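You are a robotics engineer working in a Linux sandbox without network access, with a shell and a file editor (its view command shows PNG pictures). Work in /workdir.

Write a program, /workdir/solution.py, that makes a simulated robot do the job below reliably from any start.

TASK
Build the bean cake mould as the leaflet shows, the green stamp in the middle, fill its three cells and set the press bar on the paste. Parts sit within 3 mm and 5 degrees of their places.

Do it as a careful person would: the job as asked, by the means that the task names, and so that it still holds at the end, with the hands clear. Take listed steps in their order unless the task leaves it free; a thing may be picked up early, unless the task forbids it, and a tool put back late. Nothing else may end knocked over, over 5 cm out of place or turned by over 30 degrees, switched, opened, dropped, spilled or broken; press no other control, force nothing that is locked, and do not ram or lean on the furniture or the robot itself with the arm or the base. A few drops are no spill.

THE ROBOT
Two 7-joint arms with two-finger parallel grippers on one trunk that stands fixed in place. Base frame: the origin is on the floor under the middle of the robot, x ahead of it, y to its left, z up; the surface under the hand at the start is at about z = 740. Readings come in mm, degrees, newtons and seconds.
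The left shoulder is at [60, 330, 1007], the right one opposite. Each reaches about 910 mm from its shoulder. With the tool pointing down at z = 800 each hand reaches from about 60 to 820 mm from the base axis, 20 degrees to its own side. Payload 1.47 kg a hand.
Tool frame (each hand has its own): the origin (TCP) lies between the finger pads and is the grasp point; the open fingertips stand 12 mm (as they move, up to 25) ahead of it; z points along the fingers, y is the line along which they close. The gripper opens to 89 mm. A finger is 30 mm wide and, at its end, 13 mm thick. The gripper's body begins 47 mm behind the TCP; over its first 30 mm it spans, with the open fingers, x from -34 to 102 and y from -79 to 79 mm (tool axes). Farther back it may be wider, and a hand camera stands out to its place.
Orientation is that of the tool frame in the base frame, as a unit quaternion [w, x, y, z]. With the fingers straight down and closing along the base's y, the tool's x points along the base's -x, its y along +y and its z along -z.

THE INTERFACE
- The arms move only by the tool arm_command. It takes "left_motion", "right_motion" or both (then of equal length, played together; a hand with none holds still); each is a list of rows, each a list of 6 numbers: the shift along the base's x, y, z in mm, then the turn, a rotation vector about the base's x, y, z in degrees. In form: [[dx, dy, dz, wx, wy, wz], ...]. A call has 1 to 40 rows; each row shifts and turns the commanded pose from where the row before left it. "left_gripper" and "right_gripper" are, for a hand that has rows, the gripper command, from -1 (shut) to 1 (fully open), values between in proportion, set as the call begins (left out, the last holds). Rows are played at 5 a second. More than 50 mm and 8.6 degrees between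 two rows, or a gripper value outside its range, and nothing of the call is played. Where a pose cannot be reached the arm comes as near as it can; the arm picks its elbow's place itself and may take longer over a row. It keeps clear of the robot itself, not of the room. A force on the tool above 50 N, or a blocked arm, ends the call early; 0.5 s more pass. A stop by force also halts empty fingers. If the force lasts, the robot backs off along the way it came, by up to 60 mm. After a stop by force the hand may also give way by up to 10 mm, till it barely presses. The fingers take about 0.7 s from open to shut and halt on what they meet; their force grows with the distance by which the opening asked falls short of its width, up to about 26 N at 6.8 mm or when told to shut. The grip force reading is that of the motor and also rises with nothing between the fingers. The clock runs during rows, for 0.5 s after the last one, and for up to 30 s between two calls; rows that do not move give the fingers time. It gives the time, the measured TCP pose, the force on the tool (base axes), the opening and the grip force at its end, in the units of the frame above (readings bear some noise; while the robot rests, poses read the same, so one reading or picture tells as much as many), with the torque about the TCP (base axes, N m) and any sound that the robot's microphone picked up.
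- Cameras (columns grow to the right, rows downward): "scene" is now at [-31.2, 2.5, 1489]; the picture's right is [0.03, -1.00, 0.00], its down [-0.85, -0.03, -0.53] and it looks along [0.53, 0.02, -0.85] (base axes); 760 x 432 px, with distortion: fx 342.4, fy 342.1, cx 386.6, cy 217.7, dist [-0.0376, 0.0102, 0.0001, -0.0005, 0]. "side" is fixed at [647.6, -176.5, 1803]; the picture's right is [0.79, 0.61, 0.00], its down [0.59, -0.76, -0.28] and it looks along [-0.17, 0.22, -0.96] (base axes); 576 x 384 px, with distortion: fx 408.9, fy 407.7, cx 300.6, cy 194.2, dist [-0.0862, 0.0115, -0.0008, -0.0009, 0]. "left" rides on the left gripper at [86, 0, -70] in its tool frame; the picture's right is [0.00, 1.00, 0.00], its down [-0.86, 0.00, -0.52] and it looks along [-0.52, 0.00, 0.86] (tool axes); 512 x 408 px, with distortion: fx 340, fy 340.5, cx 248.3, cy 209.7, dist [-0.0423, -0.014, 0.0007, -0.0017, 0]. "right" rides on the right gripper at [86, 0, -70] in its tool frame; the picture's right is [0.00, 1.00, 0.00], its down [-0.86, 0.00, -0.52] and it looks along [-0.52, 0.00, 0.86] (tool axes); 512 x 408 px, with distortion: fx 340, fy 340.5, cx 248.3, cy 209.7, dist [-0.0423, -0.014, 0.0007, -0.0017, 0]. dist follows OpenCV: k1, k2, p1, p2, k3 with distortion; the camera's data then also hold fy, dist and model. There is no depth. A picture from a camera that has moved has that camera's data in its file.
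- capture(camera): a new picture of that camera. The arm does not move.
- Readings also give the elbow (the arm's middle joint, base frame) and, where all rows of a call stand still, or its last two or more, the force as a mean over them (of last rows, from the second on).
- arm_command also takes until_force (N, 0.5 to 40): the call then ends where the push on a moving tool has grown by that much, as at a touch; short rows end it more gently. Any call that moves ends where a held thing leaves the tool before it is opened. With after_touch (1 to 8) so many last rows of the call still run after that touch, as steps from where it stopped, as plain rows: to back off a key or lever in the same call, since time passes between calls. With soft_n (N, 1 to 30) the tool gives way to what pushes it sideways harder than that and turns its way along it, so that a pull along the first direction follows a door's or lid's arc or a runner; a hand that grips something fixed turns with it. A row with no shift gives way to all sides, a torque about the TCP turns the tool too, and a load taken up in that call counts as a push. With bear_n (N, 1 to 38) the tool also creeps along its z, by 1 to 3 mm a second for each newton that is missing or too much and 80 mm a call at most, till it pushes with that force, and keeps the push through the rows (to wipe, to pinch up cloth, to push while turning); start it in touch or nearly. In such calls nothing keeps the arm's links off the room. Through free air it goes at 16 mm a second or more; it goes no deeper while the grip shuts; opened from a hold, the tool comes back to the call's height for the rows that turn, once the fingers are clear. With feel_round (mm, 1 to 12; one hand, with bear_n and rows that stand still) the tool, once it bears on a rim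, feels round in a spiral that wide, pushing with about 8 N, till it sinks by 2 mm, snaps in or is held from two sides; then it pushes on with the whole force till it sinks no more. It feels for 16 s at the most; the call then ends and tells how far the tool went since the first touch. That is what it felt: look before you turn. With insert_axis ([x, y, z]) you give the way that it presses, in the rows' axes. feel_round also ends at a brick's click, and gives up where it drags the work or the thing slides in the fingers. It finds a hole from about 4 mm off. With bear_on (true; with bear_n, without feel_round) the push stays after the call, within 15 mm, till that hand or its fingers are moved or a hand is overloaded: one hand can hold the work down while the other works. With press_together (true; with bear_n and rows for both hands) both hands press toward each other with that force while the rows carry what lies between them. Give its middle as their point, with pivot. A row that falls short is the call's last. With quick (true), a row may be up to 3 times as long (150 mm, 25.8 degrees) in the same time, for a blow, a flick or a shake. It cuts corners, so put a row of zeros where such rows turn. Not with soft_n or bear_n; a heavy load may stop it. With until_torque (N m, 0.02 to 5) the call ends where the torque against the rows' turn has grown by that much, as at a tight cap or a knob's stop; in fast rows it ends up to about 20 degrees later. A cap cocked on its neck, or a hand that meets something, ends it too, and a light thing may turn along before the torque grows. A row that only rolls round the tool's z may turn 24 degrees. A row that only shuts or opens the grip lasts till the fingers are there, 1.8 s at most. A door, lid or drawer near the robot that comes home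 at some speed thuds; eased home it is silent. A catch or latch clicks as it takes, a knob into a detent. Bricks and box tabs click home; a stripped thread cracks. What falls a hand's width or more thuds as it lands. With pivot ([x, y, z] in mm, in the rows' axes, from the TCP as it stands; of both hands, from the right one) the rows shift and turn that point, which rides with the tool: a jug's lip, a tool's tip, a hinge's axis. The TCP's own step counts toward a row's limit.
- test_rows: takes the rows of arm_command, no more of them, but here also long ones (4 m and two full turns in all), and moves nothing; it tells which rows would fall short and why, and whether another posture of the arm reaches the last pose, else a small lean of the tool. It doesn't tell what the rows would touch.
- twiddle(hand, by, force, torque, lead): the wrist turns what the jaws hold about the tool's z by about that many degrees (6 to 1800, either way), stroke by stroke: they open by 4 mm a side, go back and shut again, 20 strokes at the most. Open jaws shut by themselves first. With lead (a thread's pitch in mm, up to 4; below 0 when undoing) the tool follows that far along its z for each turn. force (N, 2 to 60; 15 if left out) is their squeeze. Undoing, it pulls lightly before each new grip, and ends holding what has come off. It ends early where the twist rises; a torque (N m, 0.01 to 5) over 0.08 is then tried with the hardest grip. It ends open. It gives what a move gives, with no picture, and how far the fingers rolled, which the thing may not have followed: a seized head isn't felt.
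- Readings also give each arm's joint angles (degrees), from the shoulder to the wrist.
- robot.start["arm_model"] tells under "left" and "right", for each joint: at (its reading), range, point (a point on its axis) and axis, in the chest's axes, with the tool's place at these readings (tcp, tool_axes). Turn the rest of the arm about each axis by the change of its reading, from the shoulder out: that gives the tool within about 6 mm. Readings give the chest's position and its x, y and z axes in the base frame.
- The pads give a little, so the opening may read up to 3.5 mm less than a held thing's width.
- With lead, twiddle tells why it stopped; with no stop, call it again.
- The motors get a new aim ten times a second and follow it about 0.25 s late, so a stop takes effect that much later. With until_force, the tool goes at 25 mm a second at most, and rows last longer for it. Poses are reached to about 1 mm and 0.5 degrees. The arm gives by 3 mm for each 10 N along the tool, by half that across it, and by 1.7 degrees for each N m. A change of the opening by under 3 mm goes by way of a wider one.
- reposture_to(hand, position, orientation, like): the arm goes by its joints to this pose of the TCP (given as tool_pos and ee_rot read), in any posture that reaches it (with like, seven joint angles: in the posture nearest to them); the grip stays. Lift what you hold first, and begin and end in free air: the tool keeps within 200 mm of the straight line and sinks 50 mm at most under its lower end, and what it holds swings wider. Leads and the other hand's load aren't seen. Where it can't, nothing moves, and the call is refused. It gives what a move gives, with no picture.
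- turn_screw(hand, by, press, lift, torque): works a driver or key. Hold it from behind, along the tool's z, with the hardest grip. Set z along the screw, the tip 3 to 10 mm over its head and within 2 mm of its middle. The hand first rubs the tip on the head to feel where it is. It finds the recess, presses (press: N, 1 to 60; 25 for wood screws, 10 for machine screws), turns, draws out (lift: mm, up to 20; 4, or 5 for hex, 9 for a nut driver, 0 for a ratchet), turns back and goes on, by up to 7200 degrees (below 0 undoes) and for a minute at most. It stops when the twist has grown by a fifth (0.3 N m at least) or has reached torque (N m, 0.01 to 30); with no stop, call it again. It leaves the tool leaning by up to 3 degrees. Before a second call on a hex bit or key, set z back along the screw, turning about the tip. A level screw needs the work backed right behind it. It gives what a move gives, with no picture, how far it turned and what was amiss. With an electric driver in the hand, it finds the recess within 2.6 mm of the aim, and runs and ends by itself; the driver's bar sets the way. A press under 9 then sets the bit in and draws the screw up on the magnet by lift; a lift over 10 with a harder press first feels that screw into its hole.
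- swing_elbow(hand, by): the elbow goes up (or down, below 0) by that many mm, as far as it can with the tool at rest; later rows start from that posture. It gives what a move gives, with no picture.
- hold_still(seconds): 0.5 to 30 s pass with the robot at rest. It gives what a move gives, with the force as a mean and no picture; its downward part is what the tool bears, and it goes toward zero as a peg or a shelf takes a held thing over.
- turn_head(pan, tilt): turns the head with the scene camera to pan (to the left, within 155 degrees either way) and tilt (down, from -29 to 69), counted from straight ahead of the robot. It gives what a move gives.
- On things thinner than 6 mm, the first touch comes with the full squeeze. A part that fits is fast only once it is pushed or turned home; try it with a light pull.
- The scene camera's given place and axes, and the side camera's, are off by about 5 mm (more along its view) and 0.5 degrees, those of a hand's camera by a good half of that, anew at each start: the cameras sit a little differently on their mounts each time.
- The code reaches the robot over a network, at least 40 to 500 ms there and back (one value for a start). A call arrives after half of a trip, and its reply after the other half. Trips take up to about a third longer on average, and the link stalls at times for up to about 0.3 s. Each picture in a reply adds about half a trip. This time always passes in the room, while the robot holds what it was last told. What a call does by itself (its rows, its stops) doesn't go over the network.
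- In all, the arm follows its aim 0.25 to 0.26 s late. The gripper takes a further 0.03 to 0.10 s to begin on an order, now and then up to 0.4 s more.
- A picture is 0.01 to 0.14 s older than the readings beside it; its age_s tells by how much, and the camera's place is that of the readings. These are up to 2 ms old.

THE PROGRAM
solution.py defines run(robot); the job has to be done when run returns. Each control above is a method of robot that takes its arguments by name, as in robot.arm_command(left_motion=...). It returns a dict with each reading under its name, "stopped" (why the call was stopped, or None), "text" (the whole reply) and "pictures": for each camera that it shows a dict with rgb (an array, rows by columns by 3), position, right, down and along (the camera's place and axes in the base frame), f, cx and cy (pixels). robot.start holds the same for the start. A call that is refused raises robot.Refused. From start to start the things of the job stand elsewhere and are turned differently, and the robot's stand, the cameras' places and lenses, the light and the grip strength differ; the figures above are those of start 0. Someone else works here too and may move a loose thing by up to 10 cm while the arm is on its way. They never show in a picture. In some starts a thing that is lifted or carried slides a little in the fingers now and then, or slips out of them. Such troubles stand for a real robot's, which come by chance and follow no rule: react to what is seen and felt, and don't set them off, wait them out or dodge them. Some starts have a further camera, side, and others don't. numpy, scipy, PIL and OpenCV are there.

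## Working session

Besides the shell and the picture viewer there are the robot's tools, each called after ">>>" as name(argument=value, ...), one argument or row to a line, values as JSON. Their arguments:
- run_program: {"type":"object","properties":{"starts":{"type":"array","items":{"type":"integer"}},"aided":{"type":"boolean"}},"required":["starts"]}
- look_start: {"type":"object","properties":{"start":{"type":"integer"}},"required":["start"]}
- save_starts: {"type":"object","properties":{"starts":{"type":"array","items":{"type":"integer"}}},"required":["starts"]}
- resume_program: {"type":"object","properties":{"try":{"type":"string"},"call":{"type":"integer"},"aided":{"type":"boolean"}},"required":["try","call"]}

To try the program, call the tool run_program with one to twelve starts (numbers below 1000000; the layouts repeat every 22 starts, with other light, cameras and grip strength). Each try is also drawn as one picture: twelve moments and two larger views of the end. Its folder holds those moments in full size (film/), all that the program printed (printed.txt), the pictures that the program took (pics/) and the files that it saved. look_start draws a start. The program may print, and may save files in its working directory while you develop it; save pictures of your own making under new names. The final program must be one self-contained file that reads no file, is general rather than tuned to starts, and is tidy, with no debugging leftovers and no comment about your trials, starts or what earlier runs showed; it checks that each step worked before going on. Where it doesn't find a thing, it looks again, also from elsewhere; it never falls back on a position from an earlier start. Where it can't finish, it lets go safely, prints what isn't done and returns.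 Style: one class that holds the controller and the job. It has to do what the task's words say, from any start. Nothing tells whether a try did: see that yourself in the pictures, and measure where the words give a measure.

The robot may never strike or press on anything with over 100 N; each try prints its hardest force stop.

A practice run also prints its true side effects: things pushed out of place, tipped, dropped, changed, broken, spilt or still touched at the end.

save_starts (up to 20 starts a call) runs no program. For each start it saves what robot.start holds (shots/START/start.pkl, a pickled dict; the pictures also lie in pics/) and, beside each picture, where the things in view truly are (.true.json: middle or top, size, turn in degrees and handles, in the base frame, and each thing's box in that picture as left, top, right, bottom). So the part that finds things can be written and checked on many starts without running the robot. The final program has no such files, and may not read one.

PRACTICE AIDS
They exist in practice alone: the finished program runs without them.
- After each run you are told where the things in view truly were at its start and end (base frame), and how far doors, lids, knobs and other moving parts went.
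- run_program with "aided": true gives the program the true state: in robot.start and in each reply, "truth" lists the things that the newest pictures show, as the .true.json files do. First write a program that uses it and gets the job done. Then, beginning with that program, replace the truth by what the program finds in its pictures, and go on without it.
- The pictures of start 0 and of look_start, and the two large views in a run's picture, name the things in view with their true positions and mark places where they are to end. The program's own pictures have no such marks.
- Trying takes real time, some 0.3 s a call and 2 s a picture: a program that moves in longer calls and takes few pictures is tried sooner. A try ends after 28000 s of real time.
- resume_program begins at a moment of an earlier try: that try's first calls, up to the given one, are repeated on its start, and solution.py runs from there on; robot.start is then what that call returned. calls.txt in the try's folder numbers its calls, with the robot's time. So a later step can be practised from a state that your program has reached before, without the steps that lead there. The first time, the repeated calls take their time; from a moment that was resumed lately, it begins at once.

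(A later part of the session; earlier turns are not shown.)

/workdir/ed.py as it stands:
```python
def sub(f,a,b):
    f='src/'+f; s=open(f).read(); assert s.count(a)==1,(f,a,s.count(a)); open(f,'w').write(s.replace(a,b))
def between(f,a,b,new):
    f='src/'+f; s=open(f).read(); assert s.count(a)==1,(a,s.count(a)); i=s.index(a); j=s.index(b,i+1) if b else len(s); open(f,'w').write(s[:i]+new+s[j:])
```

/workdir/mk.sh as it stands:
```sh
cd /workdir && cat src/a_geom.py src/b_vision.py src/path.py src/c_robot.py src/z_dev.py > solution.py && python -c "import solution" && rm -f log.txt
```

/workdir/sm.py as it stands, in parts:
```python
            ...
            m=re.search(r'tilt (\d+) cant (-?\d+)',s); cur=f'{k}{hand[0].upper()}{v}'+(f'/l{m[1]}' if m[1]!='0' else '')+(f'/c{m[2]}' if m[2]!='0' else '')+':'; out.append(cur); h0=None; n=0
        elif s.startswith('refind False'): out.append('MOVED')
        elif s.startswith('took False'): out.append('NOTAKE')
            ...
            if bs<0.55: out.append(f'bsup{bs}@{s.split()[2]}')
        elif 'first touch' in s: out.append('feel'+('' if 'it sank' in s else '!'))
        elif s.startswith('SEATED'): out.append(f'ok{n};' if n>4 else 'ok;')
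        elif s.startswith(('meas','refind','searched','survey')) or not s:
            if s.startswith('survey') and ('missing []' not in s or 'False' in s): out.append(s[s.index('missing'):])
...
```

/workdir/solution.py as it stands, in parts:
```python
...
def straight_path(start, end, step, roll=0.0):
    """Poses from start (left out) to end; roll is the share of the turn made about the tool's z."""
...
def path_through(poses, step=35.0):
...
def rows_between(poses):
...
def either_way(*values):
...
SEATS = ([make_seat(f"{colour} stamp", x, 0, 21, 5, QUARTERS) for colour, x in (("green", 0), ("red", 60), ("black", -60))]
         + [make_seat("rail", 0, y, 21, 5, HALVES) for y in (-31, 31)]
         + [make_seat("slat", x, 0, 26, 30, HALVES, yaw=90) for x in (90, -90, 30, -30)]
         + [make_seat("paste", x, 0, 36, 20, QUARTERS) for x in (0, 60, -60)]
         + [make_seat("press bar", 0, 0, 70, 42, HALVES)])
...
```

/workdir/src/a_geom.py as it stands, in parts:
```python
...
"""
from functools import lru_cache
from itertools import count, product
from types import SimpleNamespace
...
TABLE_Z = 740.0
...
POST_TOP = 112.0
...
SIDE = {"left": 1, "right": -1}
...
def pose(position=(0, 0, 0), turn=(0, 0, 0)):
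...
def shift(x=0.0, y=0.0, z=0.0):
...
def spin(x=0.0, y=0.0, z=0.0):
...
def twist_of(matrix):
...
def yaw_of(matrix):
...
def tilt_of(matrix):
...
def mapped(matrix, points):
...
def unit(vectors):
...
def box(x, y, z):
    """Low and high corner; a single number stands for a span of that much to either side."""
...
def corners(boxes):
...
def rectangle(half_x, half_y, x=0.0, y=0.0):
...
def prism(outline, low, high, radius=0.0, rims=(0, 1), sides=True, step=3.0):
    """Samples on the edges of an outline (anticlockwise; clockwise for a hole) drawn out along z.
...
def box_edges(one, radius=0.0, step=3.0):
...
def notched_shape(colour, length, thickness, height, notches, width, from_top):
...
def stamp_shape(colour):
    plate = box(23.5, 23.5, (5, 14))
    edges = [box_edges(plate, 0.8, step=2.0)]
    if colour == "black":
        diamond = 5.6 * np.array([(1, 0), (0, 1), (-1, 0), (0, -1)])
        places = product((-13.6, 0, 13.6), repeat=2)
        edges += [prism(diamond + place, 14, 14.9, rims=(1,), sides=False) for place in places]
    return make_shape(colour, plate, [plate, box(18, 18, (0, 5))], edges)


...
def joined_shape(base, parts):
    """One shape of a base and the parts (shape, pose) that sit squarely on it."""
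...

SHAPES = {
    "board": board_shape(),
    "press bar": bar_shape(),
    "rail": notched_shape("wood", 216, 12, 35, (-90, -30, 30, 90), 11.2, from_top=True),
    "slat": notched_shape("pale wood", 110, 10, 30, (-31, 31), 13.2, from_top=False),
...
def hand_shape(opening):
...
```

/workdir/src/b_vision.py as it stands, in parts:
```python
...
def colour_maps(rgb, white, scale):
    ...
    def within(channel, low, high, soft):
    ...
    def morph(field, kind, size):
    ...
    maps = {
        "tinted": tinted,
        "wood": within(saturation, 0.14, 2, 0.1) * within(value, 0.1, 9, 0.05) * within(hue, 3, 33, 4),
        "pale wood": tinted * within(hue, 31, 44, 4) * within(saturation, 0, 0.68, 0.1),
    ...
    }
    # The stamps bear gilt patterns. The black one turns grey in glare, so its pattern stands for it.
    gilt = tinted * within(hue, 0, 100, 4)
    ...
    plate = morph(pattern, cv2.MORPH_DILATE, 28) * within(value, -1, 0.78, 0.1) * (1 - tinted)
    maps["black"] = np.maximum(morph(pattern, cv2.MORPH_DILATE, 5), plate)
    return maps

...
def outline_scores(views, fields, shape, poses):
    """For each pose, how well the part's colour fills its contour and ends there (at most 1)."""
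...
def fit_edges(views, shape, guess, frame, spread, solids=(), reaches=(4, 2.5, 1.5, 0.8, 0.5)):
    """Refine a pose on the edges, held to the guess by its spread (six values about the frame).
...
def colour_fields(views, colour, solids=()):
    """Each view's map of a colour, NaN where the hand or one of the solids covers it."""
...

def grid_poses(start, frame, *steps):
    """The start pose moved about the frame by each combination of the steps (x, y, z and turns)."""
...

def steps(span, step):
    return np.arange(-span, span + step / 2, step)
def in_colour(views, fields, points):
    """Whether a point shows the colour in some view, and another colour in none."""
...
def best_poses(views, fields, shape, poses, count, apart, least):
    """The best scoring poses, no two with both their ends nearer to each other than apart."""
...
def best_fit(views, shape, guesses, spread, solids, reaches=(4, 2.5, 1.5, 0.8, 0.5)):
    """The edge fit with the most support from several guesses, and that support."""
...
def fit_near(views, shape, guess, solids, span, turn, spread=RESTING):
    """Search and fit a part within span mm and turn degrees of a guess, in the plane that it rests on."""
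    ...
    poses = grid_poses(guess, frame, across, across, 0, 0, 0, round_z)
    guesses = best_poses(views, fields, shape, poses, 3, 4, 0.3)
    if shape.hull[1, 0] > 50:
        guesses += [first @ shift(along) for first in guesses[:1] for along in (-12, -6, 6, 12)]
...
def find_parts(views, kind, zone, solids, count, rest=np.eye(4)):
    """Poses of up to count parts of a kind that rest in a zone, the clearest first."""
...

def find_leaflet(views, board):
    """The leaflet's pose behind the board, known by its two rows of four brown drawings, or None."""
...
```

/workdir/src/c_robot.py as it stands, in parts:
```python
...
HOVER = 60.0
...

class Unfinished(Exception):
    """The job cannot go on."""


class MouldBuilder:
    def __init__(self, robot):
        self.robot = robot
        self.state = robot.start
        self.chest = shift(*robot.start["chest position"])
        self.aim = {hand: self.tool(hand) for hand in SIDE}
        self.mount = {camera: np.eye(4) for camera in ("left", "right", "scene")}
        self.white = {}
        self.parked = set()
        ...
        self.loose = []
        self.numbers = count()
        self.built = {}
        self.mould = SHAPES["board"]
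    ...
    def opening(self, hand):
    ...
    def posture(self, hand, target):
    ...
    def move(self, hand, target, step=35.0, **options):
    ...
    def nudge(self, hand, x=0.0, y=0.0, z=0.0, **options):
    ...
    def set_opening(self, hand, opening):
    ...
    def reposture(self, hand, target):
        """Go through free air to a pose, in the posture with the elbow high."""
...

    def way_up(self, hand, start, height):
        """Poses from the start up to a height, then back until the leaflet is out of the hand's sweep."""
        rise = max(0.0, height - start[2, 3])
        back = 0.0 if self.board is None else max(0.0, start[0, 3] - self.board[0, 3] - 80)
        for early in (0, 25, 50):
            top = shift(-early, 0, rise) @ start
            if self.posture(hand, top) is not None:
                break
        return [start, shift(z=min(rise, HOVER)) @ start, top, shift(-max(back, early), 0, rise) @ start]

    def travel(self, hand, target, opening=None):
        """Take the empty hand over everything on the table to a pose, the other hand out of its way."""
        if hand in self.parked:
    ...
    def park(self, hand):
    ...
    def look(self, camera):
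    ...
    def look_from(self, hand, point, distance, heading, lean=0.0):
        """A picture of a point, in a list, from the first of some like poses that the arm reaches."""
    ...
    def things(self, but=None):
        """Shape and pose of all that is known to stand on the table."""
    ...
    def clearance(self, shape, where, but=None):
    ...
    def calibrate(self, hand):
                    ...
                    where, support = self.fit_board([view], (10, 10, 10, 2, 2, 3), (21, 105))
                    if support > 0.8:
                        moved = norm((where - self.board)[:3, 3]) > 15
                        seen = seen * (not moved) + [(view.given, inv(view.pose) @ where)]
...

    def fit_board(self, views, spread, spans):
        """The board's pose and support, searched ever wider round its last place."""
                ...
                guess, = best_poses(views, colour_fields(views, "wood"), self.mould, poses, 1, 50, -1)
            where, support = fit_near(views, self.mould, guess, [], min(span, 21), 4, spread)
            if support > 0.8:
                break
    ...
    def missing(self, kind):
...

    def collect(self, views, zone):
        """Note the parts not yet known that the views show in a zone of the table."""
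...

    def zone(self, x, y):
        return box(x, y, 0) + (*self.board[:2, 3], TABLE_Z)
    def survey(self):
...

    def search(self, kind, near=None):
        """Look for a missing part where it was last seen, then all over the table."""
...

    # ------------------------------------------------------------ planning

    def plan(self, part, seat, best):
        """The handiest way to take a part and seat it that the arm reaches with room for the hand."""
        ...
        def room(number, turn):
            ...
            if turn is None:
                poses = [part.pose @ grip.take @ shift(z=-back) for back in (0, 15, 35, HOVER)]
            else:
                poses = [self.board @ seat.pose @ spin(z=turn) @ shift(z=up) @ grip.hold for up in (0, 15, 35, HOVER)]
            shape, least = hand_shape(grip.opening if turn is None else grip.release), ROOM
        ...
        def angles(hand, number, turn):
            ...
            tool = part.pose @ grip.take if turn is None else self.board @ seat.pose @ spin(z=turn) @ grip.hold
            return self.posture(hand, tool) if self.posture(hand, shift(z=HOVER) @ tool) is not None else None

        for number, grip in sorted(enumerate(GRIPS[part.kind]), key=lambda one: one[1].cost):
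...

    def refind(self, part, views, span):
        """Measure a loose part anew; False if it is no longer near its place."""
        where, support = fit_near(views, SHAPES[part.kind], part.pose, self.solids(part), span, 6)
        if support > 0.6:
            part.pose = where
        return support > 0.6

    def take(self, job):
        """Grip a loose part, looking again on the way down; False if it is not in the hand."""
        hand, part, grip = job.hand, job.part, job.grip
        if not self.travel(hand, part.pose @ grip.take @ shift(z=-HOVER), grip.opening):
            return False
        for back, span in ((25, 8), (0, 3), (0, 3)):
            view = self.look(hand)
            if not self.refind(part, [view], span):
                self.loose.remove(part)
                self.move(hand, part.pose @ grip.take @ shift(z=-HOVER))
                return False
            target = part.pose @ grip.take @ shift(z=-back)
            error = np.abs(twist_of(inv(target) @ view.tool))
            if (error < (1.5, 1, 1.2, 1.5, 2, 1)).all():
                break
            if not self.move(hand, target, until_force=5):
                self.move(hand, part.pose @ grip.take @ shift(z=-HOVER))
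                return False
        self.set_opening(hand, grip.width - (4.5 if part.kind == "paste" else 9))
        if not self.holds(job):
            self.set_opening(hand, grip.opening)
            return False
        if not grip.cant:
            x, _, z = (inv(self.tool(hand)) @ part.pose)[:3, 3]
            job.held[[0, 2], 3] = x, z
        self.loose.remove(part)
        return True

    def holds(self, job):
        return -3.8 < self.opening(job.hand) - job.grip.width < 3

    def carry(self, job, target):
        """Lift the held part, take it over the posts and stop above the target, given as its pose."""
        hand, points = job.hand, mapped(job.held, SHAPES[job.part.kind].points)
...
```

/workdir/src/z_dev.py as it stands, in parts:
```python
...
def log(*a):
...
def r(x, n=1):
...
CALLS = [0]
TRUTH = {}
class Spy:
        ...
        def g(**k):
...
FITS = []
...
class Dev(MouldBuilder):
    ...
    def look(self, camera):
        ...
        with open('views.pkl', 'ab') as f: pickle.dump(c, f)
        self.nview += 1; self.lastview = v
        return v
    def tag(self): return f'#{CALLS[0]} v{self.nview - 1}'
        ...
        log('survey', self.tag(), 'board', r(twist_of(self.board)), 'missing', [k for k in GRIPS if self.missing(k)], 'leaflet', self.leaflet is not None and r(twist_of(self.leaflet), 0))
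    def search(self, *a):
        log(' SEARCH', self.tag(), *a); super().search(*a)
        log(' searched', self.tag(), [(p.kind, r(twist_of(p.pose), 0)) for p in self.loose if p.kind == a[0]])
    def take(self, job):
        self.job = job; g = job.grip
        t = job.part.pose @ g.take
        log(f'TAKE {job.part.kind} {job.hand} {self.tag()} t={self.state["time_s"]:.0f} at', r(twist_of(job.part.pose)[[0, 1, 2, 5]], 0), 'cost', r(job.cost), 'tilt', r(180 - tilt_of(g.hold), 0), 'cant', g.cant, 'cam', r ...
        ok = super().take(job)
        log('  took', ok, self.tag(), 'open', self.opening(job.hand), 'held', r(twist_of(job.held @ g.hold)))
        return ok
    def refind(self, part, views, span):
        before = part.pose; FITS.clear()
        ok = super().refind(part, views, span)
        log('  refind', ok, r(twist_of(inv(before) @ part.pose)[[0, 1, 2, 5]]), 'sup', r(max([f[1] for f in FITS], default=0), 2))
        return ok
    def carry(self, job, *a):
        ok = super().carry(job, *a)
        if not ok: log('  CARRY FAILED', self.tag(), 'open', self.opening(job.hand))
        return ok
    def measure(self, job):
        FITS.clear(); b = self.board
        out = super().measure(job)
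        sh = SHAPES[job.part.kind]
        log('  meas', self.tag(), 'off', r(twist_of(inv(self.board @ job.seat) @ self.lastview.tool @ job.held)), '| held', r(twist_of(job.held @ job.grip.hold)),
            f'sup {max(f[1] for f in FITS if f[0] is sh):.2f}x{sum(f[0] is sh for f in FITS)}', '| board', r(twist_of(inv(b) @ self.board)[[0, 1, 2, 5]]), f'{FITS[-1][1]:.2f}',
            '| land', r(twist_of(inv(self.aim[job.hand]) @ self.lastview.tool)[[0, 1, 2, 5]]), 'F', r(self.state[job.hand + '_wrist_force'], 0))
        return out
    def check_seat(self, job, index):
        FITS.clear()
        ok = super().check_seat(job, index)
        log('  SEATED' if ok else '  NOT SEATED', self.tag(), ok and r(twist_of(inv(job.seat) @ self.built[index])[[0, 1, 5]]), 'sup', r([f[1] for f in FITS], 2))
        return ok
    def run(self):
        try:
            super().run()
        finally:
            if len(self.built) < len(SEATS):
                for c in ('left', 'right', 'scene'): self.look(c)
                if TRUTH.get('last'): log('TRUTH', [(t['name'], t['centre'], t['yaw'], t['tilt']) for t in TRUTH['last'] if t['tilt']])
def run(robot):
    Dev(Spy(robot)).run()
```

```bash
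cd /workdir && cp -r src src_bak1 && python3 - <<'E'
from ed import *
sub('a_geom.py','notched_shape("wood", 216','notched_shape("tan wood", 216')
sub('a_geom.py','edges = [box_edges(plate, 0.8, step=2.0)]','edges = [box_edges(plate, 0.8, step=2.0), prism(rectangle(18, 18), 0, 5, rims=(0,), sides=False)]')
sub('b_vision.py','''    # The stamps bear''','''    maps["tan wood"] = maps["wood"] * (0.55 + 0.45 * within(hue, 24.5, 40, 3))
    # The stamps bear''')
sub('b_vision.py','''    maps["black"] = np.maximum(morph(pattern, cv2.MORPH_DILATE, 5), plate)
''','''    dark = morph(within(value, -1, 0.35, 0.1) * within(saturation, -1, 0.3, 0.1), cv2.MORPH_OPEN, 9)
    maps["black"] = np.max([morph(pattern, cv2.MORPH_DILATE, 5), plate, dark], axis=0)
''')
between('b_vision.py','def grid_poses','def steps','''def twist_poses(twists):
    moves = np.tile(np.eye(4), (len(twists), 1, 1))
    moves[:, :3, :3] = Rotation.from_rotvec(twists[:, 3:], degrees=True).as_matrix()
    moves[:, :3, 3] = twists[:, :3]
    return moves


def grid_poses(start, frame, *steps):
    """The start pose moved about the frame by each combination of the steps (x, y, z and turns)."""
    return frame @ twist_poses(np.stack(np.meshgrid(*steps), -1).reshape(-1, 6).astype(float)) @ inv(frame) @ start


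''')
sub('b_vision.py','''    guesses = best_poses(views, fields, shape, poses, 3, 4, 0.3)
''','''    guesses = best_poses(views, fields, shape, poses, 3, 4, 0.3) + [guess]
''')
sub('b_vision.py','def find_leaflet','''def find_fallen(views, shape, last, things):
    """The pose of a part that lies in any way, on anything, near its last pose; None if it does not show."""
    fields = colour_fields(views, shape.colour)
    solids = [(where, other.boxes, -0.5) for other, where in things]
    heights = height_map(things, mapped(last, shape.middle))
    skin = box_edges(shape.hull, step=6.0)[:, 0]
    random = np.random.default_rng(0)

    def scores(poses):
        points = skin @ poses[:, :3, :3].transpose(0, 2, 1) + poses[:, None, :3, 3]
        gap = (points[..., 2] - heights(points)).min(1)
        return outline_scores(views, fields, shape, poses) - 0.02 * np.maximum(0, np.abs(gap) - 6)

    def moved(poses, twists):
        return poses @ shift(*shape.middle) @ twist_poses(twists) @ shift(*-shape.middle)

    places = random.normal(mapped(last, shape.middle), 55, (300000, 3))
    places[:, 2] = heights(places) + random.uniform(-10, 45, len(places))
    places = places[np.logical_and(*in_colour(views, fields, places))]
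    if not len(places):
        return None
    found = []
    for rest in RESTS:
        twists = np.c_[random.choice(places, 8000), np.zeros((8000, 2)), random.normal(yaw_of(last), 15, 8000)]
        twists[::2, 5] = random.uniform(-180, 180, 4000)
        poses = moved(twist_poses(twists) @ rest @ shift(*-shape.middle), random.normal(0, (0, 0, 0, 10, 5, 0), (8000, 6)))
        for keep, spread in ((120, 4), (60, 3), (30, 2), (15, 2), (8, 1), (4, 1)):
            poses = poses[np.argsort(-np.concatenate([scores(some) for some in np.array_split(poses, 4)]))[:keep]]
            poses = np.r_[poses, moved(np.repeat(poses, 1200 // keep, 0), random.normal(0, spread, (1200, 6)))]
        where, support = best_fit(views, shape, poses[:4], (5, 5, 5, 10, 10, 10), solids)
        if support > 0.6:
            found.append((support + 0.5 * scores(where[None])[0], where))
    return max(found, key=lambda one: one[0])[1] if found else None


def find_leaflet''')
sub('a_geom.py','SHAPES = {','''def height_map(things, middle, half=400):
    """A function that gives the height of the table, or of the things on it, under points near the middle."""
    grid, origin = np.full((2 * half, 2 * half), TABLE_Z, np.float32), middle[:2] - half
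    blocks = [mapped(where, corners([one])) for shape, where in things for one in shape.boxes]
    for block in sorted(blocks, key=lambda points: points[:, 2].max()):
        cv2.fillConvexPoly(grid, cv2.convexHull((block[:, :2] - origin).astype(np.int32)), block[:, 2].max())
    grid = cv2.erode(grid, np.ones((9, 9)))

    def heights(points):
        cells = np.clip(points[..., :2] - origin, 0, 2 * half - 1).astype(np.int32)
        return grid[cells[..., 1], cells[..., 0]]
    return heights


RESTS = [spin(), spin(x=90), spin(x=-90), spin(x=180), spin(y=90), spin(y=-90)]
SHAPES = {''')

f='c_robot.py'
sub(f,'''class Unfinished(Exception):
    """The job cannot go on."""
''','''class Unfinished(Exception):
    """The job cannot go on."""


class Setback(Exception):
    """A step did not work; the robot looks again and tries anew."""


def require(condition, reason):
    if not condition:
        raise Setback(reason)
''')
sub(f,'''        self.numbers = count()
''','''        self.homes = []
''')
sub('a_geom.py','import count, product','import product')
between(f,'    def way_up','    def travel','''    def way_up(self, hand, start, height):
        """Poses from the start up to a height, as straight as the arm's reach allows, then back from the leaflet."""
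        inward = unit((self.chest[:3, 3] + (60, 330 * SIDE[hand], 0) - start[:3, 3]) * (1, 1, 0))
        way = [start]
        while way[-1][2, 3] < height - 1:
            above = shift(z=min(30, height - way[-1][2, 3])) @ way[-1]
            choices = (shift(*distance * inward) @ above for distance in range(0, 80, 10))
            way.append(next((one for one in choices if self.posture(hand, one) is not None), above))
        back = 0.0 if self.board is None else max(0.0, way[-1][0, 3] - self.board[0, 3] - 80)
        return way + [shift(-back) @ way[-1]]

''')
between(f,'    def collect','    def zone','''    def note(self, kind, where):
        self.loose.append(SimpleNamespace(kind=kind, pose=where, failed=[]))

    def forget(self, part):
        self.loose = [other for other in self.loose if other is not part]

    def collect(self, views, zone):
        """Note the parts not yet known that stand upright in a zone of the table."""
        for kind in ("press bar", "rail", "slat", "paste", "red stamp", "green stamp", "black stamp"):
            if views and self.missing(kind) > 0:
                for where in find_parts(views, kind, zone, self.solids(), self.missing(kind)):
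                    self.note(kind, where)

''')
between(f,'    def search','    # ------------------------------------------------------------ planning','''    def look_round(self, hand, point):
        """Pictures of a place from three sides; the board is measured anew if it is near."""
        views = []
        for distance, heading, lean in ((300, 0, 0), (300, 90, -10), (300, -90, 0), (280, 45, 10), (280, 135, -25)):
            if len(views) < 3:
                views += self.look_from(hand, (*point[:2], TABLE_Z + 30), distance, heading * SIDE[hand], lean)
        if views and norm((point - self.board[:3, 3])[:2]) < 200:
            where, support = self.fit_board(views, (5, 5, 0.3, 0.05, 0.05, 3), (7, 105))
            self.board = where if support > 0.5 else self.board
        return views

    def look_again(self, hand, point):
        """Check the loose parts round a place, and find those that are no longer where they were."""
        views = self.look_round(hand, point)
        near = [part for part in self.loose if norm((part.pose[:3, 3] - point)[:2]) < 120]
        lost = [part for part in near if views and not self.refind(part, views, 4)]
        for part in lost:
            self.forget(part)
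        for part in lost:
            part.pose = find_fallen(views, SHAPES[part.kind], part.pose, self.things())
            if part.pose is not None:
                self.loose.append(part)

    def search(self, kind):
        """Look all over the table for a missing part."""
        for x, y in product((0, 200), (300, -300, 0, 480, -480)):
            place = self.board[:3, 3] + (x, y, 0)
            views = self.look_round("left" if place[1] > 0 else "right", place)
            self.collect(views, box(170, 170, 0) + place)
            if views and self.missing(kind) > 0:
                where = find_fallen(views, SHAPES[kind], shift(*place), self.things())
                if where is not None:
                    self.note(kind, where)
            if any(part.kind == kind for part in self.loose):
                return

''')
sub(f,'''[part.pose @ grip.take @ shift(z=-back) for back in (0, 15, 35, HOVER)]
''','''[part.pose @ grip.take @ shift(z=-back) for back in (0, 15, 35, HOVER)]
                poses += [shift(z=40) @ poses[0], shift(z=40) @ poses[-1]]
''')
sub(f,'''            return self.posture(hand, tool) if self.posture(hand, shift(z=HOVER) @ tool) is not None else None
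''','''            above = shift(z=HOVER if turn is None else 85) @ tool
            return self.posture(hand, tool) if self.posture(hand, above) is not None else None
''')
between(f,'    def refind',None,'''    def refind(self, part, views, span):
        """Measure a loose part anew; False if it is no longer near its place."""
        where, support = fit_near(views, SHAPES[part.kind], part.pose, self.solids(part), span, 6)
        if support > 0.62:
            part.pose = where
        return support > 0.62

    def take(self, job):
        """Grip a loose part, looking again on the way down."""
        hand, part, grip = job.hand, job.part, job.grip
        require(self.travel(hand, part.pose @ grip.take @ shift(z=-HOVER), grip.opening), "the hand did not get there")
        for back, span in ((25, 8), (0, 3), (0, 3), (0, 3)):
            view = self.look(hand)
            require(self.refind(part, [view], span), "it is no longer there")
            target = part.pose @ grip.take @ shift(z=-back)
            if (np.abs(twist_of(inv(target) @ view.tool)) < (1.5, 1, 1.2, 1.5, 2, 1)).all():
                break
            miss = (self.aim[hand] - view.tool)[:3, 3]
            require(self.move(hand, shift(*miss / 2) @ target, until_force=5), "the hand met something")
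        self.set_opening(hand, grip.width - (4.5 if part.kind == "paste" else 9))
        require(self.holds(job), "the fingers missed it")
        if not grip.cant:
            job.held[[0, 2], 3] = (inv(self.tool(hand)) @ part.pose)[[0, 2], 3]
        if tilt_of(part.pose) < 2 and part.pose[2, 3] < TABLE_Z + 2.5:
            self.homes.append(part.pose[:3, 3])
        self.forget(part)

    def holds(self, job):
        return -3.8 < self.opening(job.hand) - job.grip.width < 3

    def carry(self, job, target):
        """Lift the held part, take it over the posts and stop above the target, given as its pose."""
        hand, points = job.hand, mapped(job.held, SHAPES[job.part.kind].points)
        start, end = self.aim[hand], target @ inv(job.held)
        angles = self.posture(hand, end)
        wanted = 0.0 if angles is None else self.state[f"{hand}_joint angles"][6] - angles[6]
        roll = wanted + (yaw_of(inv(start) @ end) - wanted + 180) % 360 - 180
        hang = max(one[2, 3] - mapped(one, points)[:, 2].min() for one in [start] + straight_path(start, end, 50, roll))
        height = TABLE_Z + POST_TOP + 14 + hang
        way_out, way_in = self.way_up(hand, start, height), self.way_up(hand, end, height)[-2]
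        require(self.play(hand, path_through(way_out, 15)) and self.holds(job), "it was not lifted")
        across = straight_path(self.aim[hand], way_in, 15, roll)
        rows = rows_between([self.aim[hand]] + across[len(across) // 40::len(across) // 40 + 1])
        if "short" not in self.robot.test_rows(**{f"{hand}_motion": rows})["text"]:
            arrived = self.play(hand, across)
        else:
            arrived = self.nudge(hand, z=55) and self.reposture(hand, shift(z=55) @ way_in) and self.move(hand, way_in, 15)
        require(arrived and self.holds(job), "it was not carried over")

    def put_down(self, job):
        """Set the held part upright on a free place of the table where a part stood before."""
        hand, shape, now = job.hand, SHAPES[job.part.kind], self.tool(job.hand) @ job.held
        targets = [shift(*home[:2], TABLE_Z) @ spin(z=yaw_of(now) + turn)
                   for home in self.homes[::-1] for turn in either_way(30, 60, 90, 120, 150)]
        for target in targets:
            tool = target @ inv(job.held)
            if (self.posture(hand, tool) is not None and self.clearance(shape, shift(z=10) @ target) > 10
                    and self.clearance(hand_shape(job.grip.opening), tool) > 3):
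                self.carry(job, target)
                break
        self.nudge(hand, z=TABLE_Z - 3 - (self.tool(hand) @ job.held)[2, 3], step=4, until_force=4)

    # ------------------------------------------------------------ seating a part

    def measure(self, job):
        """Find in one picture how the part sits in the hand and where the board is."""
        require(self.holds(job), "it slipped out")
        view, shape = self.look(job.hand), SHAPES[job.part.kind]
        spread, guess = (3, 0.5, 3, 0.1, 3, 0.3), view.tool @ job.held
        mould = [(self.board, self.mould.boxes, -0.5)]
        fits = [fit_edges([view], shape, guess, view.tool, spread, mould, reaches)
                for reaches in ((1.0, 0.8, 0.5, 0.5), (2.5, 1.5, 0.8, 0.5, 0.5))]
        where, support = max(fits, key=lambda fit: fit[1])
        if support < 0.85:
            slides = grid_poses(guess, view.tool, steps(8, 4), 0, (0, 4, 8), 0, steps(8, 8), 0)
            fits = [fit_edges([view], shape, slid, view.tool, spread, mould, (2.5, 1.5, 0.8, 0.5)) for slid in slides]
            where, support = max(fits + [(where, support + 0.1)], key=lambda fit: fit[1])
        if support > 0.7:
            job.held = inv(view.tool) @ where
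        require(self.follow_board(view, shape, view.tool @ job.held), "the board is not where it was")

    def follow_board(self, view, shape, where):
        """Measure the board in a picture that also shows a part; False if it is not found."""
        part, spread = [(where, shape.boxes, 1.0)], (1, 1, 0.3, 0.05, 0.05, 0.3)
        board, support = fit_edges([view], self.mould, self.board, self.board, spread, part, (3, 1.5, 0.8, 0.5, 0.5))
        if support < 0.5:
            board, support = self.fit_board([view], (5, 5, 0.3, 0.05, 0.05, 3), (7, 21, 105), part)
        if support >= 0.5:
            self.board = board
        return support >= 0.5

    def seat_error(self, job):
        return twist_of(inv(self.board @ job.seat) @ self.tool(job.hand) @ job.held)

    def bring(self, job, height, step=15):
        """Move the held part to a height over its seat, allowing for how the arm misses its aim."""
        hand = job.hand
        target = shift(*job.miss[:2]) @ self.board @ job.seat @ shift(z=height) @ inv(job.held)
        if self.move(hand, target, step, until_force=6):
            job.miss += 0.6 * ((self.aim[hand] - self.tool(hand))[:3, 3] - job.miss)
        require(self.holds(job), "it slipped out")

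    def insert(self, job):
        """Lower the held part into its seat under a force guard, feeling round where it meets the rim."""
        hand, paste = job.hand, job.part.kind == "paste"
        job.miss = (self.aim[hand] - self.tool(hand))[:3, 3]
        self.measure(job)
        self.bring(job, job.sink + 15)
        self.measure(job)
        for attempt in range(4):
            self.bring(job, job.sink + 3)
            self.measure(job)
            self.bring(job, job.sink + 1)
            self.bring(job, -3, step=3)
            self.measure(job)
            if self.seat_error(job)[2] > 1.5 and not paste:
                self.play(hand, [self.aim[hand]] * 5, bear_n=6, feel_round=3, insert_axis=[0, 0, -1])
                self.aim[hand] = self.tool(hand)
                self.measure(job)
            if self.seat_error(job)[2] < 2.2:
                return self.centre(job) if paste else None
        raise Setback("it does not go in")

    def centre(self, job):
        """Set a block down again until it lies in the middle of its wide cell."""
        for attempt in range(5):
            if norm(self.seat_error(job)[:2]) < 1.0:
                break
            self.nudge(job.hand, z=self.tool(job.hand)[2, 3] - self.aim[job.hand][2, 3] + 2)
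            self.bring(job, 2)
            self.bring(job, -1, step=2)

    def release(self, job):
        job.part.pose = self.tool(job.hand) @ job.held
        self.loose.append(job.part)
        self.set_opening(job.hand, job.grip.release)
        self.nudge(job.hand, z=HOVER, step=15)

    def check_seat(self, job):
        """Measure the part that was let go, at the height that the arm felt."""
        shape, view = SHAPES[job.part.kind], self.look(job.hand)
        require(self.follow_board(view, shape, job.part.pose), "the board is not where it was")
        seat = self.board @ job.seat
        guesses = grid_poses(seat, seat, steps(3, 3), steps(3, 3), 0, 0, 0, 0) if job.part.kind == "paste" else [seat]
        where, support = best_fit([view], shape, guesses, (2, 2, 0.1, 0.1, 0.1, 2), self.solids(job.part), (2.5, 1.5, 0.8, 0.5))
        require(support > 0.6, "it is not seen in its seat")
        job.part.pose = where

    def accept(self, index):
        """Count a seat as built if a part sits in it."""
        seat = SEATS[index]
        for part, turn in product(self.loose, seat.turns):
            error = twist_of(inv(self.board @ seat.pose @ spin(z=turn)) @ part.pose)
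            play = 2.9 if seat.kind == "press bar" else 1.9
            if part.kind == seat.kind and norm(error[:2]) < play and abs(error[2]) < 2 and norm(error[3:]) < 3:
                self.forget(part)
                self.built[index] = seat.pose @ spin(z=turn) @ shift(*error[:2]) @ spin(z=error[5])
                self.mould = joined_shape(SHAPES["board"], [(SHAPES[SEATS[i].kind], at) for i, at in self.built.items()])
                return True
        return False

    # ------------------------------------------------------------ the job

    def choose(self, seat):
        if not any(part.kind == seat.kind for part in self.loose):
            self.search(seat.kind)
        job = None
        for part in sorted(self.loose, key=lambda one: one.pose[0, 3]):
            job = self.plan(part, seat, job) if part.kind == seat.kind else job
        if job is None:
            raise Unfinished(f"no {seat.kind} was found that a hand can take")
        return job

    def recover(self, job):
        """Free the hand after a setback and find out where the part is."""
        hand, part = job.hand, job.part
        part.failed.append((hand, job.number))
        if any(other is part for other in self.loose):
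            self.set_opening(hand, max(job.grip.release, self.opening(hand)))
            self.move(hand, self.aim[hand] @ shift(z=-35))
        else:
            with suppress(Setback):
                if self.holds(job):
                    self.put_down(job)
            self.release(job)
        self.look_again(hand, part.pose[:3, 3])

    def fill(self, index):
        for attempt in range(10):
            job = self.choose(SEATS[index])
            try:
                self.take(job)
                self.carry(job, self.board @ job.seat)
                self.insert(job)
                self.release(job)
                self.check_seat(job)
            except Setback as setback:
                print(f"The {job.part.kind} is tried again: {setback}.")
                self.recover(job)
            if self.accept(index):
                return
        raise Unfinished(f"the {SEATS[index].kind} could not be seated")

    def run(self):
        try:
            self.survey()
            for index in range(len(SEATS)):
                self.fill(index)
        except Unfinished as reason:
            print(f"Not done: {reason}.")
        for hand in SIDE:
            self.park(hand)


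def run(robot):
    MouldBuilder(robot).run()
''')
sub('a_geom.py','from functools','from contextlib import suppress\nfrom functools')
sub(f,'def fit_board(self, views, spread, spans):','def fit_board(self, views, spread, spans, solids=()):')
sub(f,'''fit_near(views, self.mould, guess, [], min(span, 21), 4, spread)
            if support > 0.8:''','''fit_near(views, self.mould, guess, solids, min(span, 21), 4, spread)
            if support > 0.6:''')
sub(f,'''                    if support > 0.8:
                        moved''','''                    if support > 0.7:
                        moved''')
between('z_dev.py','    def search',None,'''    def search(self, *a):
        log(' SEARCH', self.tag(), *a); super().search(*a)
        log(' searched', self.tag(), [(p.kind, r(twist_of(p.pose), 0)) for p in self.loose if p.kind == a[0]])
    def take(self, job):
        self.job = job; g = job.grip
        t = job.part.pose @ g.take
        log(f'TAKE {job.part.kind} {job.hand} {self.tag()} t={self.state["time_s"]:.0f} at', r(twist_of(job.part.pose)[[0, 1, 2, 5]], 0), 'cost', r(job.cost), 'tilt', r(180 - tilt_of(g.hold), 0), 'cant', g.cant, 'cam', r(yaw_of(t), 0), '->', r(yaw_of(self.board @ job.seat @ g.hold), 0))
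        super().take(job)
        log('  took True', self.tag(), 'open', self.opening(job.hand), 'held', r(twist_of(job.held @ g.hold)))
    def refind(self, part, views, span):
        before = part.pose; FITS.clear()
        ok = super().refind(part, views, span)
        log('  refind' if len(views) == 1 else '  recheck', ok, r(twist_of(inv(before) @ part.pose)[[0, 1, 2, 5]]), 'sup', r(max([f[1] for f in FITS], default=0), 2))
        return ok
    def measure(self, job):
        FITS.clear(); b = self.board
        try: super().measure(job)
        finally:
          if FITS:
            sh = SHAPES[job.part.kind]
            log('  meas', self.tag(), 'off', r(twist_of(inv(self.board @ job.seat) @ self.lastview.tool @ job.held)), '| held', r(twist_of(job.held @ job.grip.hold)),
                f'sup {max(f[1] for f in FITS if f[0] is sh):.2f}x{sum(f[0] is sh for f in FITS)}', '| board', r(twist_of(inv(b) @ self.board)[[0, 1, 2, 5]]), f'{FITS[-1][1]:.2f}',
                '| land', r(twist_of(inv(self.aim[job.hand]) @ self.lastview.tool)[[0, 1, 2, 5]]), 'F', r(self.state[job.hand + '_wrist_force'], 0))
    def centre(self, job):
        n = CALLS[0]; super().centre(job); log('  centred', CALLS[0] - n, r(self.seat_error(job)))
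    def accept(self, index):
        ok = super().accept(index)
        seat = SEATS[index]
        if ok: log('  SEATED', self.tag(), r((inv(seat.pose) @ self.built[index])[:2, 3]), 'sup', r(max([f[1] for f in FITS[-1:]], default=0), 2))
        elif self.lastview_caller == 'check_seat': log('  NOT SEATED', self.tag(), r(twist_of(inv(self.board @ self.job.seat) @ self.job.part.pose)))
        return ok
    def recover(self, job):
        import sys
        held = not any(p is job.part for p in self.loose)
        last = self.tool(job.hand) @ job.held if held else job.part.pose
        log(f'  SETBACK {sys.exc_info()[1]}', self.tag(), 'last', r(last[:3, 3] - (0, 0, 740), 0), 'board', r((inv(self.board) @ last)[:2, 3], 0))
        super().recover(job)
        p = job.part.pose; T = ''
        if TRUTH.get('last'):
            key = {'green': 'ring', 'red': 'flower', 'black': 'lattice', 'press': 'press'}.get(job.part.kind.split()[0], job.part.kind)
            c = [t for t in TRUTH['last'] if key in t['name'] and 'tray' not in t['name'] and not any(norm(mapped(q.pose, SHAPES[q.kind].middle) - t['centre']) < 12 for q in self.loose if q is not job.part and q.pose is not None)
                 and not any(norm(mapped(self.board @ w, SHAPES[SEATS[i].kind].middle) - t['centre']) < 6 for i, w in self.built.items() if SEATS[i].kind == job.part.kind)]
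            if c:
                t = min(c, key=lambda t: norm(np.array(t['centre'])[:2] - last[:2, 3])); T = f"true {r(np.array(t['centre']) - (0, 0, 740), 0)} yaw {t['yaw']:.0f} tilt {t['tilt']}"
        log('  FOUND', self.tag(), 'none' if p is None else f"{r(mapped(p, SHAPES[job.part.kind].middle) - (0, 0, 740), 0)} yaw {yaw_of(p):.0f} tilt {tilt_of(p):.0f}", T)
    def run(self):
        try:
            super().run()
        except Exception:
            log('CRASH', traceback.format_exc()[-700:]); raise
        v = self.look('scene')
        if len(self.built) < len(SEATS): log('UNFINISHED')
print = lambda *a, _p=print, **k: _p(*a, **k) if k or 'again' not in str(a[0]) else None
def run(robot):
    Dev(Spy(robot)).run()
''')
sub('z_dev.py','self.lastview = v\n','self.lastview = v; self.lastview_caller = c.caller\n')
s=open('sm.py').read()
s=s.replace("elif s.startswith('refind False'): out.append('MOVED')","elif s.startswith('centred'): out.append('c'+s.split()[1]) if int(s.split()[1])>6 else 0\n        elif 'left the tool' in s: pass").replace("('meas','refind',","('meas','refind','recheck',")
s=s.replace("out.append('feel'+('' if 'it sank' in s else '!'))","out.append('feel!') if 'it sank' not in s else 0").replace("n>4","n>5").replace("t=re.sub(r'(\\w+)([LR])v\\d+: ok;',r'\\1',t)","t=re.sub(r'(\\w+)([LR])v\\d+[/lc\\-0-9]*: ok;',lambda m:m[1][0],t)")
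open('sm.py','w').write(s)
E
sh mk.sh; export OMP_NUM_THREADS=1; python3 -c "
import ast;ast.parse(open('solution.py').read())"; python3 t3.py 0 3 7 12 15 | sed 's/leaflet[^|]*|//'
```

```text
0  27
3  slat (2.3,0.2,-0.0,0.3)  | 24
7  rail (1.8,-1.6,0.4,0.1)  | slat (-1.6,-1.8,-0.1,0.5) (1.9,1.6,-0.1,-0.0)  | 21
12  20
15  black (-6.6,-0.6,0.0,-0.1)  | 23
```

>>> run_program(
  starts=[23,24,26,27,28,29],
  aided=true,
)

```text
start 23: the program ran to its end; ended at 729 s after 387 calls; force stops 0; side effects: none; picture: runs/015_start23/film.png
truly, at the start (base frame, mm): mould board middle [529.0, 28.0, 796.0], turned -88.0 degrees; mould rail middle [476.0, 354.0, 757.0], turned 75.0 degrees; mould rail middle [609.0, 376.0, 757.0], turned 133.0 degrees; cross slat middle [831.0, 317.0, 755.0], turned -118.0 degrees; cross slat middle [679.0, 159.0, 755.0], turned 20.0 degrees; cross slat middle [745.0, 305.0, 755.0], turned -82.0 degrees; cross slat middle [582.0, 241.0, 755.0], turned -160.0 degrees; flower stamp middle [485.0, -423.0, 748.0], turned -98.0 degrees; ring stamp middle [706.0, -230.0, 748.0], turned -6.0 degrees; lattice stamp middle [503.0, -318.0, 748.0], turned -155.0 degrees; bean paste block middle [774.0, -380.0, 757.0], turned -7.0 degrees; bean paste block middle [471.0, -218.0, 757.0], turned -47.0 degrees; bean paste block middle [718.0, -305.0, 757.0], turned -43.0 degrees; press bar middle [704.0, -50.0, 765.0], turned -90.0 degrees; paste tray middle [609.0, -320.0, 744.0], turned -90.0 degrees
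truly, at the end (base frame, mm): mould board middle [528.0, 27.0, 796.0], turned -89.0 degrees; mould rail middle [496.0, 25.0, 778.0], turned 91.0 degrees; mould rail middle [558.0, 27.0, 778.0], turned 91.0 degrees; cross slat middle [527.0, -4.0, 781.0], turned -179.0 degrees; cross slat middle [529.0, -64.0, 781.0], turned 1.0 degrees; cross slat middle [526.0, 56.0, 781.0], turned -179.0 degrees; cross slat middle [525.0, 116.0, 781.0], turned -179.0 degrees; flower stamp middle [527.0, 87.0, 769.0], turned -89.0 degrees; ring stamp middle [528.0, 27.0, 769.0], turned 1.0 degrees; lattice stamp middle [529.0, -33.0, 769.0], turned -89.0 degrees; bean paste block middle [530.0, -33.0, 793.0], turned 91.0 degrees; bean paste block middle [527.0, 87.0, 793.0], turned 1.0 degrees; bean paste block middle [527.0, 27.0, 793.0], turned 1.0 degrees; press bar middle [527.0, 27.0, 835.0], turned -89.0 degrees; ribbed tin middle [524.0, -680.0, 759.0], turned -90.0 degrees; bean dumpling pack middle [504.0, 755.0, 749.0], turned -86.0 degrees

start 24: the program ran to its end; ended at 941 s after 499 calls; force stops 0; side effects: none; picture: runs/015_start24/film.png
truly, at the start (base frame, mm): mould board middle [528.0, -105.0, 796.0], turned -91.0 degrees; mould rail middle [497.0, 231.0, 757.0], turned -84.0 degrees; mould rail middle [705.0, 164.0, 757.0], turned 173.0 degrees; cross slat middle [700.0, 286.0, 755.0], turned 122.0 degrees; cross slat middle [445.0, 154.0, 755.0], turned 83.0 degrees; cross slat middle [693.0, 33.0, 755.0], turned 11.0 degrees; cross slat middle [672.0, 84.0, 755.0], turned -9.0 degrees; flower stamp middle [698.0, -371.0, 748.0], turned -66.0 degrees; ring stamp middle [467.0, -328.0, 748.0], turned 161.0 degrees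; lattice stamp middle [463.0, -466.0, 748.0], turned -124.0 degrees; bean paste block middle [661.0, -475.0, 757.0], turned -161.0 degrees; bean paste block middle [556.0, -498.0, 761.0], turned -179.0 degrees; bean paste block middle [464.0, -582.0, 757.0], turned 39.0 degrees; press bar middle [694.0, -145.0, 765.0], turned -90.0 degrees; paste tray middle [567.0, -404.0, 744.0], turned -89.0 degrees
truly, at the end (base frame, mm): mould board middle [486.0, -115.0, 796.0], turned -91.0 degrees; mould rail middle [516.0, -115.0, 778.0], turned -91.0 degrees; mould rail middle [454.0, -114.0, 778.0], turned 89.0 degrees; cross slat middle [485.0, -145.0, 781.0], turned -1.0 degrees; cross slat middle [487.0, -25.0, 781.0], turned -1.0 degrees; cross slat middle [483.0, -205.0, 781.0], turned -1.0 degrees; cross slat middle [485.0, -85.0, 781.0], turned -1.0 degrees; flower stamp middle [487.0, -55.0, 769.0], turned -1.0 degrees; ring stamp middle [486.0, -115.0, 769.0], turned 179.0 degrees; lattice stamp middle [484.0, -175.0, 769.0], turned -90.0 degrees; bean paste block middle [487.0, -54.0, 793.0], turned -91.0 degrees; bean paste block middle [485.0, -175.0, 793.0], turned 179.0 degrees; bean paste block middle [485.0, -114.0, 793.0], turned 89.0 degrees; press bar middle [485.0, -115.0, 835.0], turned -91.0 degrees; bean dumpling pack middle [504.0, 655.0, 749.0], turned -86.0 degrees; paste tray middle [567.0, -404.0, 744.0], turned -89.0 degrees

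start 26: the program ran to its end; ended at 835 s after 403 calls; force stops 0; side effects: none; picture: runs/015_start26/film.png
truly, at the start (base frame, mm): mould board middle [552.0, 32.0, 796.0], turned -96.0 degrees; mould rail middle [494.0, 360.0, 757.0], turned -95.0 degrees; mould rail middle [533.0, 332.0, 757.0], turned -90.0 degrees; cross slat middle [854.0, 301.0, 755.0], turned 121.0 degrees; cross slat middle [438.0, 303.0, 755.0], turned -76.0 degrees; cross slat middle [611.0, 298.0, 755.0], turned -23.0 degrees; cross slat middle [745.0, 364.0, 755.0], turned -42.0 degrees; flower stamp middle [468.0, -389.0, 748.0], turned -176.0 degrees; ring stamp middle [734.0, -249.0, 748.0], turned -100.0 degrees; lattice stamp middle [497.0, -242.0, 748.0], turned 65.0 degrees; bean paste block middle [609.0, -314.0, 761.0], turned -172.0 degrees; bean paste block middle [486.0, -317.0, 757.0], turned -24.0 degrees; bean paste block middle [743.0, -364.0, 757.0], turned 151.0 degrees; press bar middle [714.0, 114.0, 765.0], turned -99.0 degrees; paste tray middle [609.0, -270.0, 744.0], turned -90.0 degrees
truly, at the end (base frame, mm): mould board middle [550.0, 29.0, 796.0], turned -95.0 degrees; mould rail middle [581.0, 27.0, 778.0], turned -95.0 degrees; mould rail middle [519.0, 32.0, 778.0], turned -95.0 degrees; cross slat middle [548.0, -1.0, 781.0], turned -5.0 degrees; cross slat middle [559.0, 119.0, 781.0], turned 175.0 degrees; cross slat middle [541.0, -60.0, 781.0], turned 175.0 degrees; cross slat middle [553.0, 60.0, 781.0], turned -5.0 degrees; flower stamp middle [556.0, 90.0, 769.0], turned -95.0 degrees; ring stamp middle [550.0, 29.0, 769.0], turned -95.0 degrees; lattice stamp middle [545.0, -30.0, 769.0], turned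 85.0 degrees; bean paste block middle [545.0, -30.0, 793.0], turned 175.0 degrees; bean paste block middle [556.0, 90.0, 793.0], turned -5.0 degrees; bean paste block middle [550.0, 30.0, 793.0], turned 175.0 degrees; press bar middle [551.0, 29.0, 835.0], turned -95.0 degrees; ribbed tin middle [524.0, -630.0, 759.0], turned -90.0 degrees

start 27: the program ran to its end; ended at 285 s after 142 calls; force stops 0; side effects: none; picture: runs/015_start27/film.png
truly, at the start (base frame, mm): mould board middle [466.0, -20.0, 796.0], turned -93.0 degrees; mould rail middle [416.0, 340.0, 757.0], turned -79.0 degrees; mould rail middle [493.0, 256.0, 757.0], turned -92.0 degrees; cross slat middle [705.0, 288.0, 755.0], turned -25.0 degrees; cross slat middle [566.0, 313.0, 755.0], turned -78.0 degrees; cross slat middle [655.0, 393.0, 755.0], turned 152.0 degrees; cross slat middle [662.0, 146.0, 755.0], turned -110.0 degrees; flower stamp middle [402.0, -390.0, 748.0], turned 179.0 degrees; ring stamp middle [439.0, -248.0, 748.0], turned 87.0 degrees; lattice stamp middle [657.0, -284.0, 748.0], turned 120.0 degrees; bean paste block middle [752.0, -412.0, 757.0], turned 77.0 degrees; bean paste block middle [472.0, -381.0, 757.0], turned 176.0 degrees; bean paste block middle [673.0, -411.0, 757.0], turned -43.0 degrees; press bar middle [669.0, -72.0, 765.0], turned -84.0 degrees; paste tray middle [559.0, -320.0, 744.0], turned -90.0 degrees
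truly, at the end (base frame, mm): mould board middle [466.0, -20.0, 796.0], turned -93.0 degrees; mould rail middle [416.0, 340.0, 757.0], turned -79.0 degrees; mould rail middle [493.0, 256.0, 757.0], turned -92.0 degrees; cross slat middle [705.0, 288.0, 755.0], turned -25.0 degrees; cross slat middle [566.0, 313.0, 755.0], turned -78.0 degrees; cross slat middle [655.0, 393.0, 755.0], turned 152.0 degrees; cross slat middle [662.0, 146.0, 755.0], turned -110.0 degrees; flower stamp middle [468.0, 40.0, 769.0], turned 177.0 degrees; ring stamp middle [466.0, -20.0, 769.0], turned 88.0 degrees; lattice stamp middle [544.0, -347.0, 754.0], turned 175.0 degrees; bean paste block middle [752.0, -412.0, 757.0], turned 77.0 degrees; bean paste block middle [472.0, -381.0, 757.0], turned 176.0 degrees; bean paste block middle [673.0, -411.0, 757.0], turned -43.0 degrees; press bar middle [669.0, -72.0, 765.0], turned -84.0 degrees; ribbed tin middle [474.0, -680.0, 759.0], turned -90.0 degrees; bean dumpling pack middle [454.0, 755.0, 749.0], turned -86.0 degrees
Not done: no black stamp was found that a hand can take.

start 28: the program ran to its end; ended at 886 s after 508 calls; force stops 0; side effects: none; picture: runs/015_start28/film.png
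truly, at the start (base frame, mm): mould board middle [590.0, 95.0, 796.0], turned -79.0 degrees; mould rail middle [514.0, 408.0, 757.0], turned -101.0 degrees; mould rail middle [599.0, 477.0, 757.0], turned 94.0 degrees; cross slat middle [749.0, 324.0, 755.0], turned -7.0 degrees; cross slat middle [615.0, 290.0, 755.0], turned 19.0 degrees; cross slat middle [851.0, 469.0, 755.0], turned -57.0 degrees; cross slat middle [767.0, 257.0, 755.0], turned 167.0 degrees; flower stamp middle [779.0, -245.0, 748.0], turned 39.0 degrees; ring stamp middle [533.0, -113.0, 748.0], turned -121.0 degrees; lattice stamp middle [514.0, -208.0, 748.0], turned 74.0 degrees; bean paste block middle [654.0, -237.0, 761.0], turned -132.0 degrees; bean paste block middle [863.0, -281.0, 757.0], turned 118.0 degrees; bean paste block middle [537.0, -329.0, 757.0], turned 150.0 degrees; press bar middle [755.0, -8.0, 765.0], turned -92.0 degrees; paste tray middle [644.0, -234.0, 744.0], turned -89.0 degrees
truly, at the end (base frame, mm): mould board middle [589.0, 93.0, 796.0], turned -79.0 degrees; mould rail middle [558.0, 88.0, 778.0], turned -79.0 degrees; mould rail middle [619.0, 100.0, 778.0], turned 101.0 degrees; cross slat middle [583.0, 123.0, 781.0], turned 12.0 degrees; cross slat middle [571.0, 181.0, 781.0], turned 11.0 degrees; cross slat middle [594.0, 65.0, 781.0], turned 11.0 degrees; cross slat middle [607.0, 5.0, 781.0], turned -168.0 degrees; flower stamp middle [578.0, 153.0, 769.0], turned 101.0 degrees; ring stamp middle [589.0, 94.0, 769.0], turned -78.0 degrees; lattice stamp middle [601.0, 34.0, 769.0], turned 101.0 degrees; bean paste block middle [577.0, 153.0, 793.0], turned -78.0 degrees; bean paste block middle [599.0, 34.0, 793.0], turned -169.0 degrees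; bean paste block middle [589.0, 93.0, 793.0], turned -169.0 degrees; press bar middle [589.0, 93.0, 835.0], turned -79.0 degrees; ribbed tin middle [574.0, -580.0, 759.0], turned -90.0 degrees

start 29: the program ran to its end; ended at 253 s after 121 calls; force stops 0; side effects: none; picture: runs/015_start29/film.png
truly, at the start (base frame, mm): mould board middle [520.0, -47.0, 796.0], turned -94.0 degrees; mould rail middle [434.0, 230.0, 757.0], turned -90.0 degrees; mould rail middle [505.0, 404.0, 757.0], turned -92.0 degrees; cross slat middle [673.0, 152.0, 755.0], turned 177.0 degrees; cross slat middle [392.0, 113.0, 755.0], turned -83.0 degrees; cross slat middle [612.0, 227.0, 755.0], turned 23.0 degrees; cross slat middle [747.0, 240.0, 755.0], turned -9.0 degrees; flower stamp middle [415.0, -489.0, 748.0], turned 60.0 degrees; ring stamp middle [658.0, -300.0, 748.0], turned 129.0 degrees; lattice stamp middle [397.0, -250.0, 748.0], turned -59.0 degrees; bean paste block middle [408.0, -340.0, 757.0], turned -14.0 degrees; bean paste block middle [526.0, -405.0, 761.0], turned -8.0 degrees; bean paste block middle [629.0, -401.0, 757.0], turned 45.0 degrees; press bar middle [645.0, -28.0, 765.0], turned -90.0 degrees; paste tray middle [512.0, -347.0, 744.0], turned -91.0 degrees
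truly, at the end (base frame, mm): mould board middle [520.0, -47.0, 796.0], turned -94.0 degrees; mould rail middle [434.0, 230.0, 757.0], turned -90.0 degrees; mould rail middle [505.0, 404.0, 757.0], turned -92.0 degrees; cross slat middle [673.0, 152.0, 755.0], turned 177.0 degrees; cross slat middle [392.0, 113.0, 755.0], turned -83.0 degrees; cross slat middle [612.0, 227.0, 755.0], turned 23.0 degrees; cross slat middle [747.0, 240.0, 755.0], turned -9.0 degrees; flower stamp middle [524.0, 14.0, 769.0], turned 86.0 degrees; ring stamp middle [520.0, -46.0, 769.0], turned 176.0 degrees; lattice stamp middle [397.0, -250.0, 748.0], turned -59.0 degrees; bean paste block middle [408.0, -340.0, 757.0], turned -14.0 degrees; bean paste block middle [526.0, -405.0, 761.0], turned -8.0 degrees; bean paste block middle [629.0, -401.0, 757.0], turned 45.0 degrees; press bar middle [645.0, -28.0, 765.0], turned -90.0 degrees; bean dumpling pack middle [454.0, 705.0, 749.0], turned -86.0 degrees; ribbed tin middle [474.0, -730.0, 759.0], turned -90.0 degrees
Not done: no black stamp was found that a hand can take.
```

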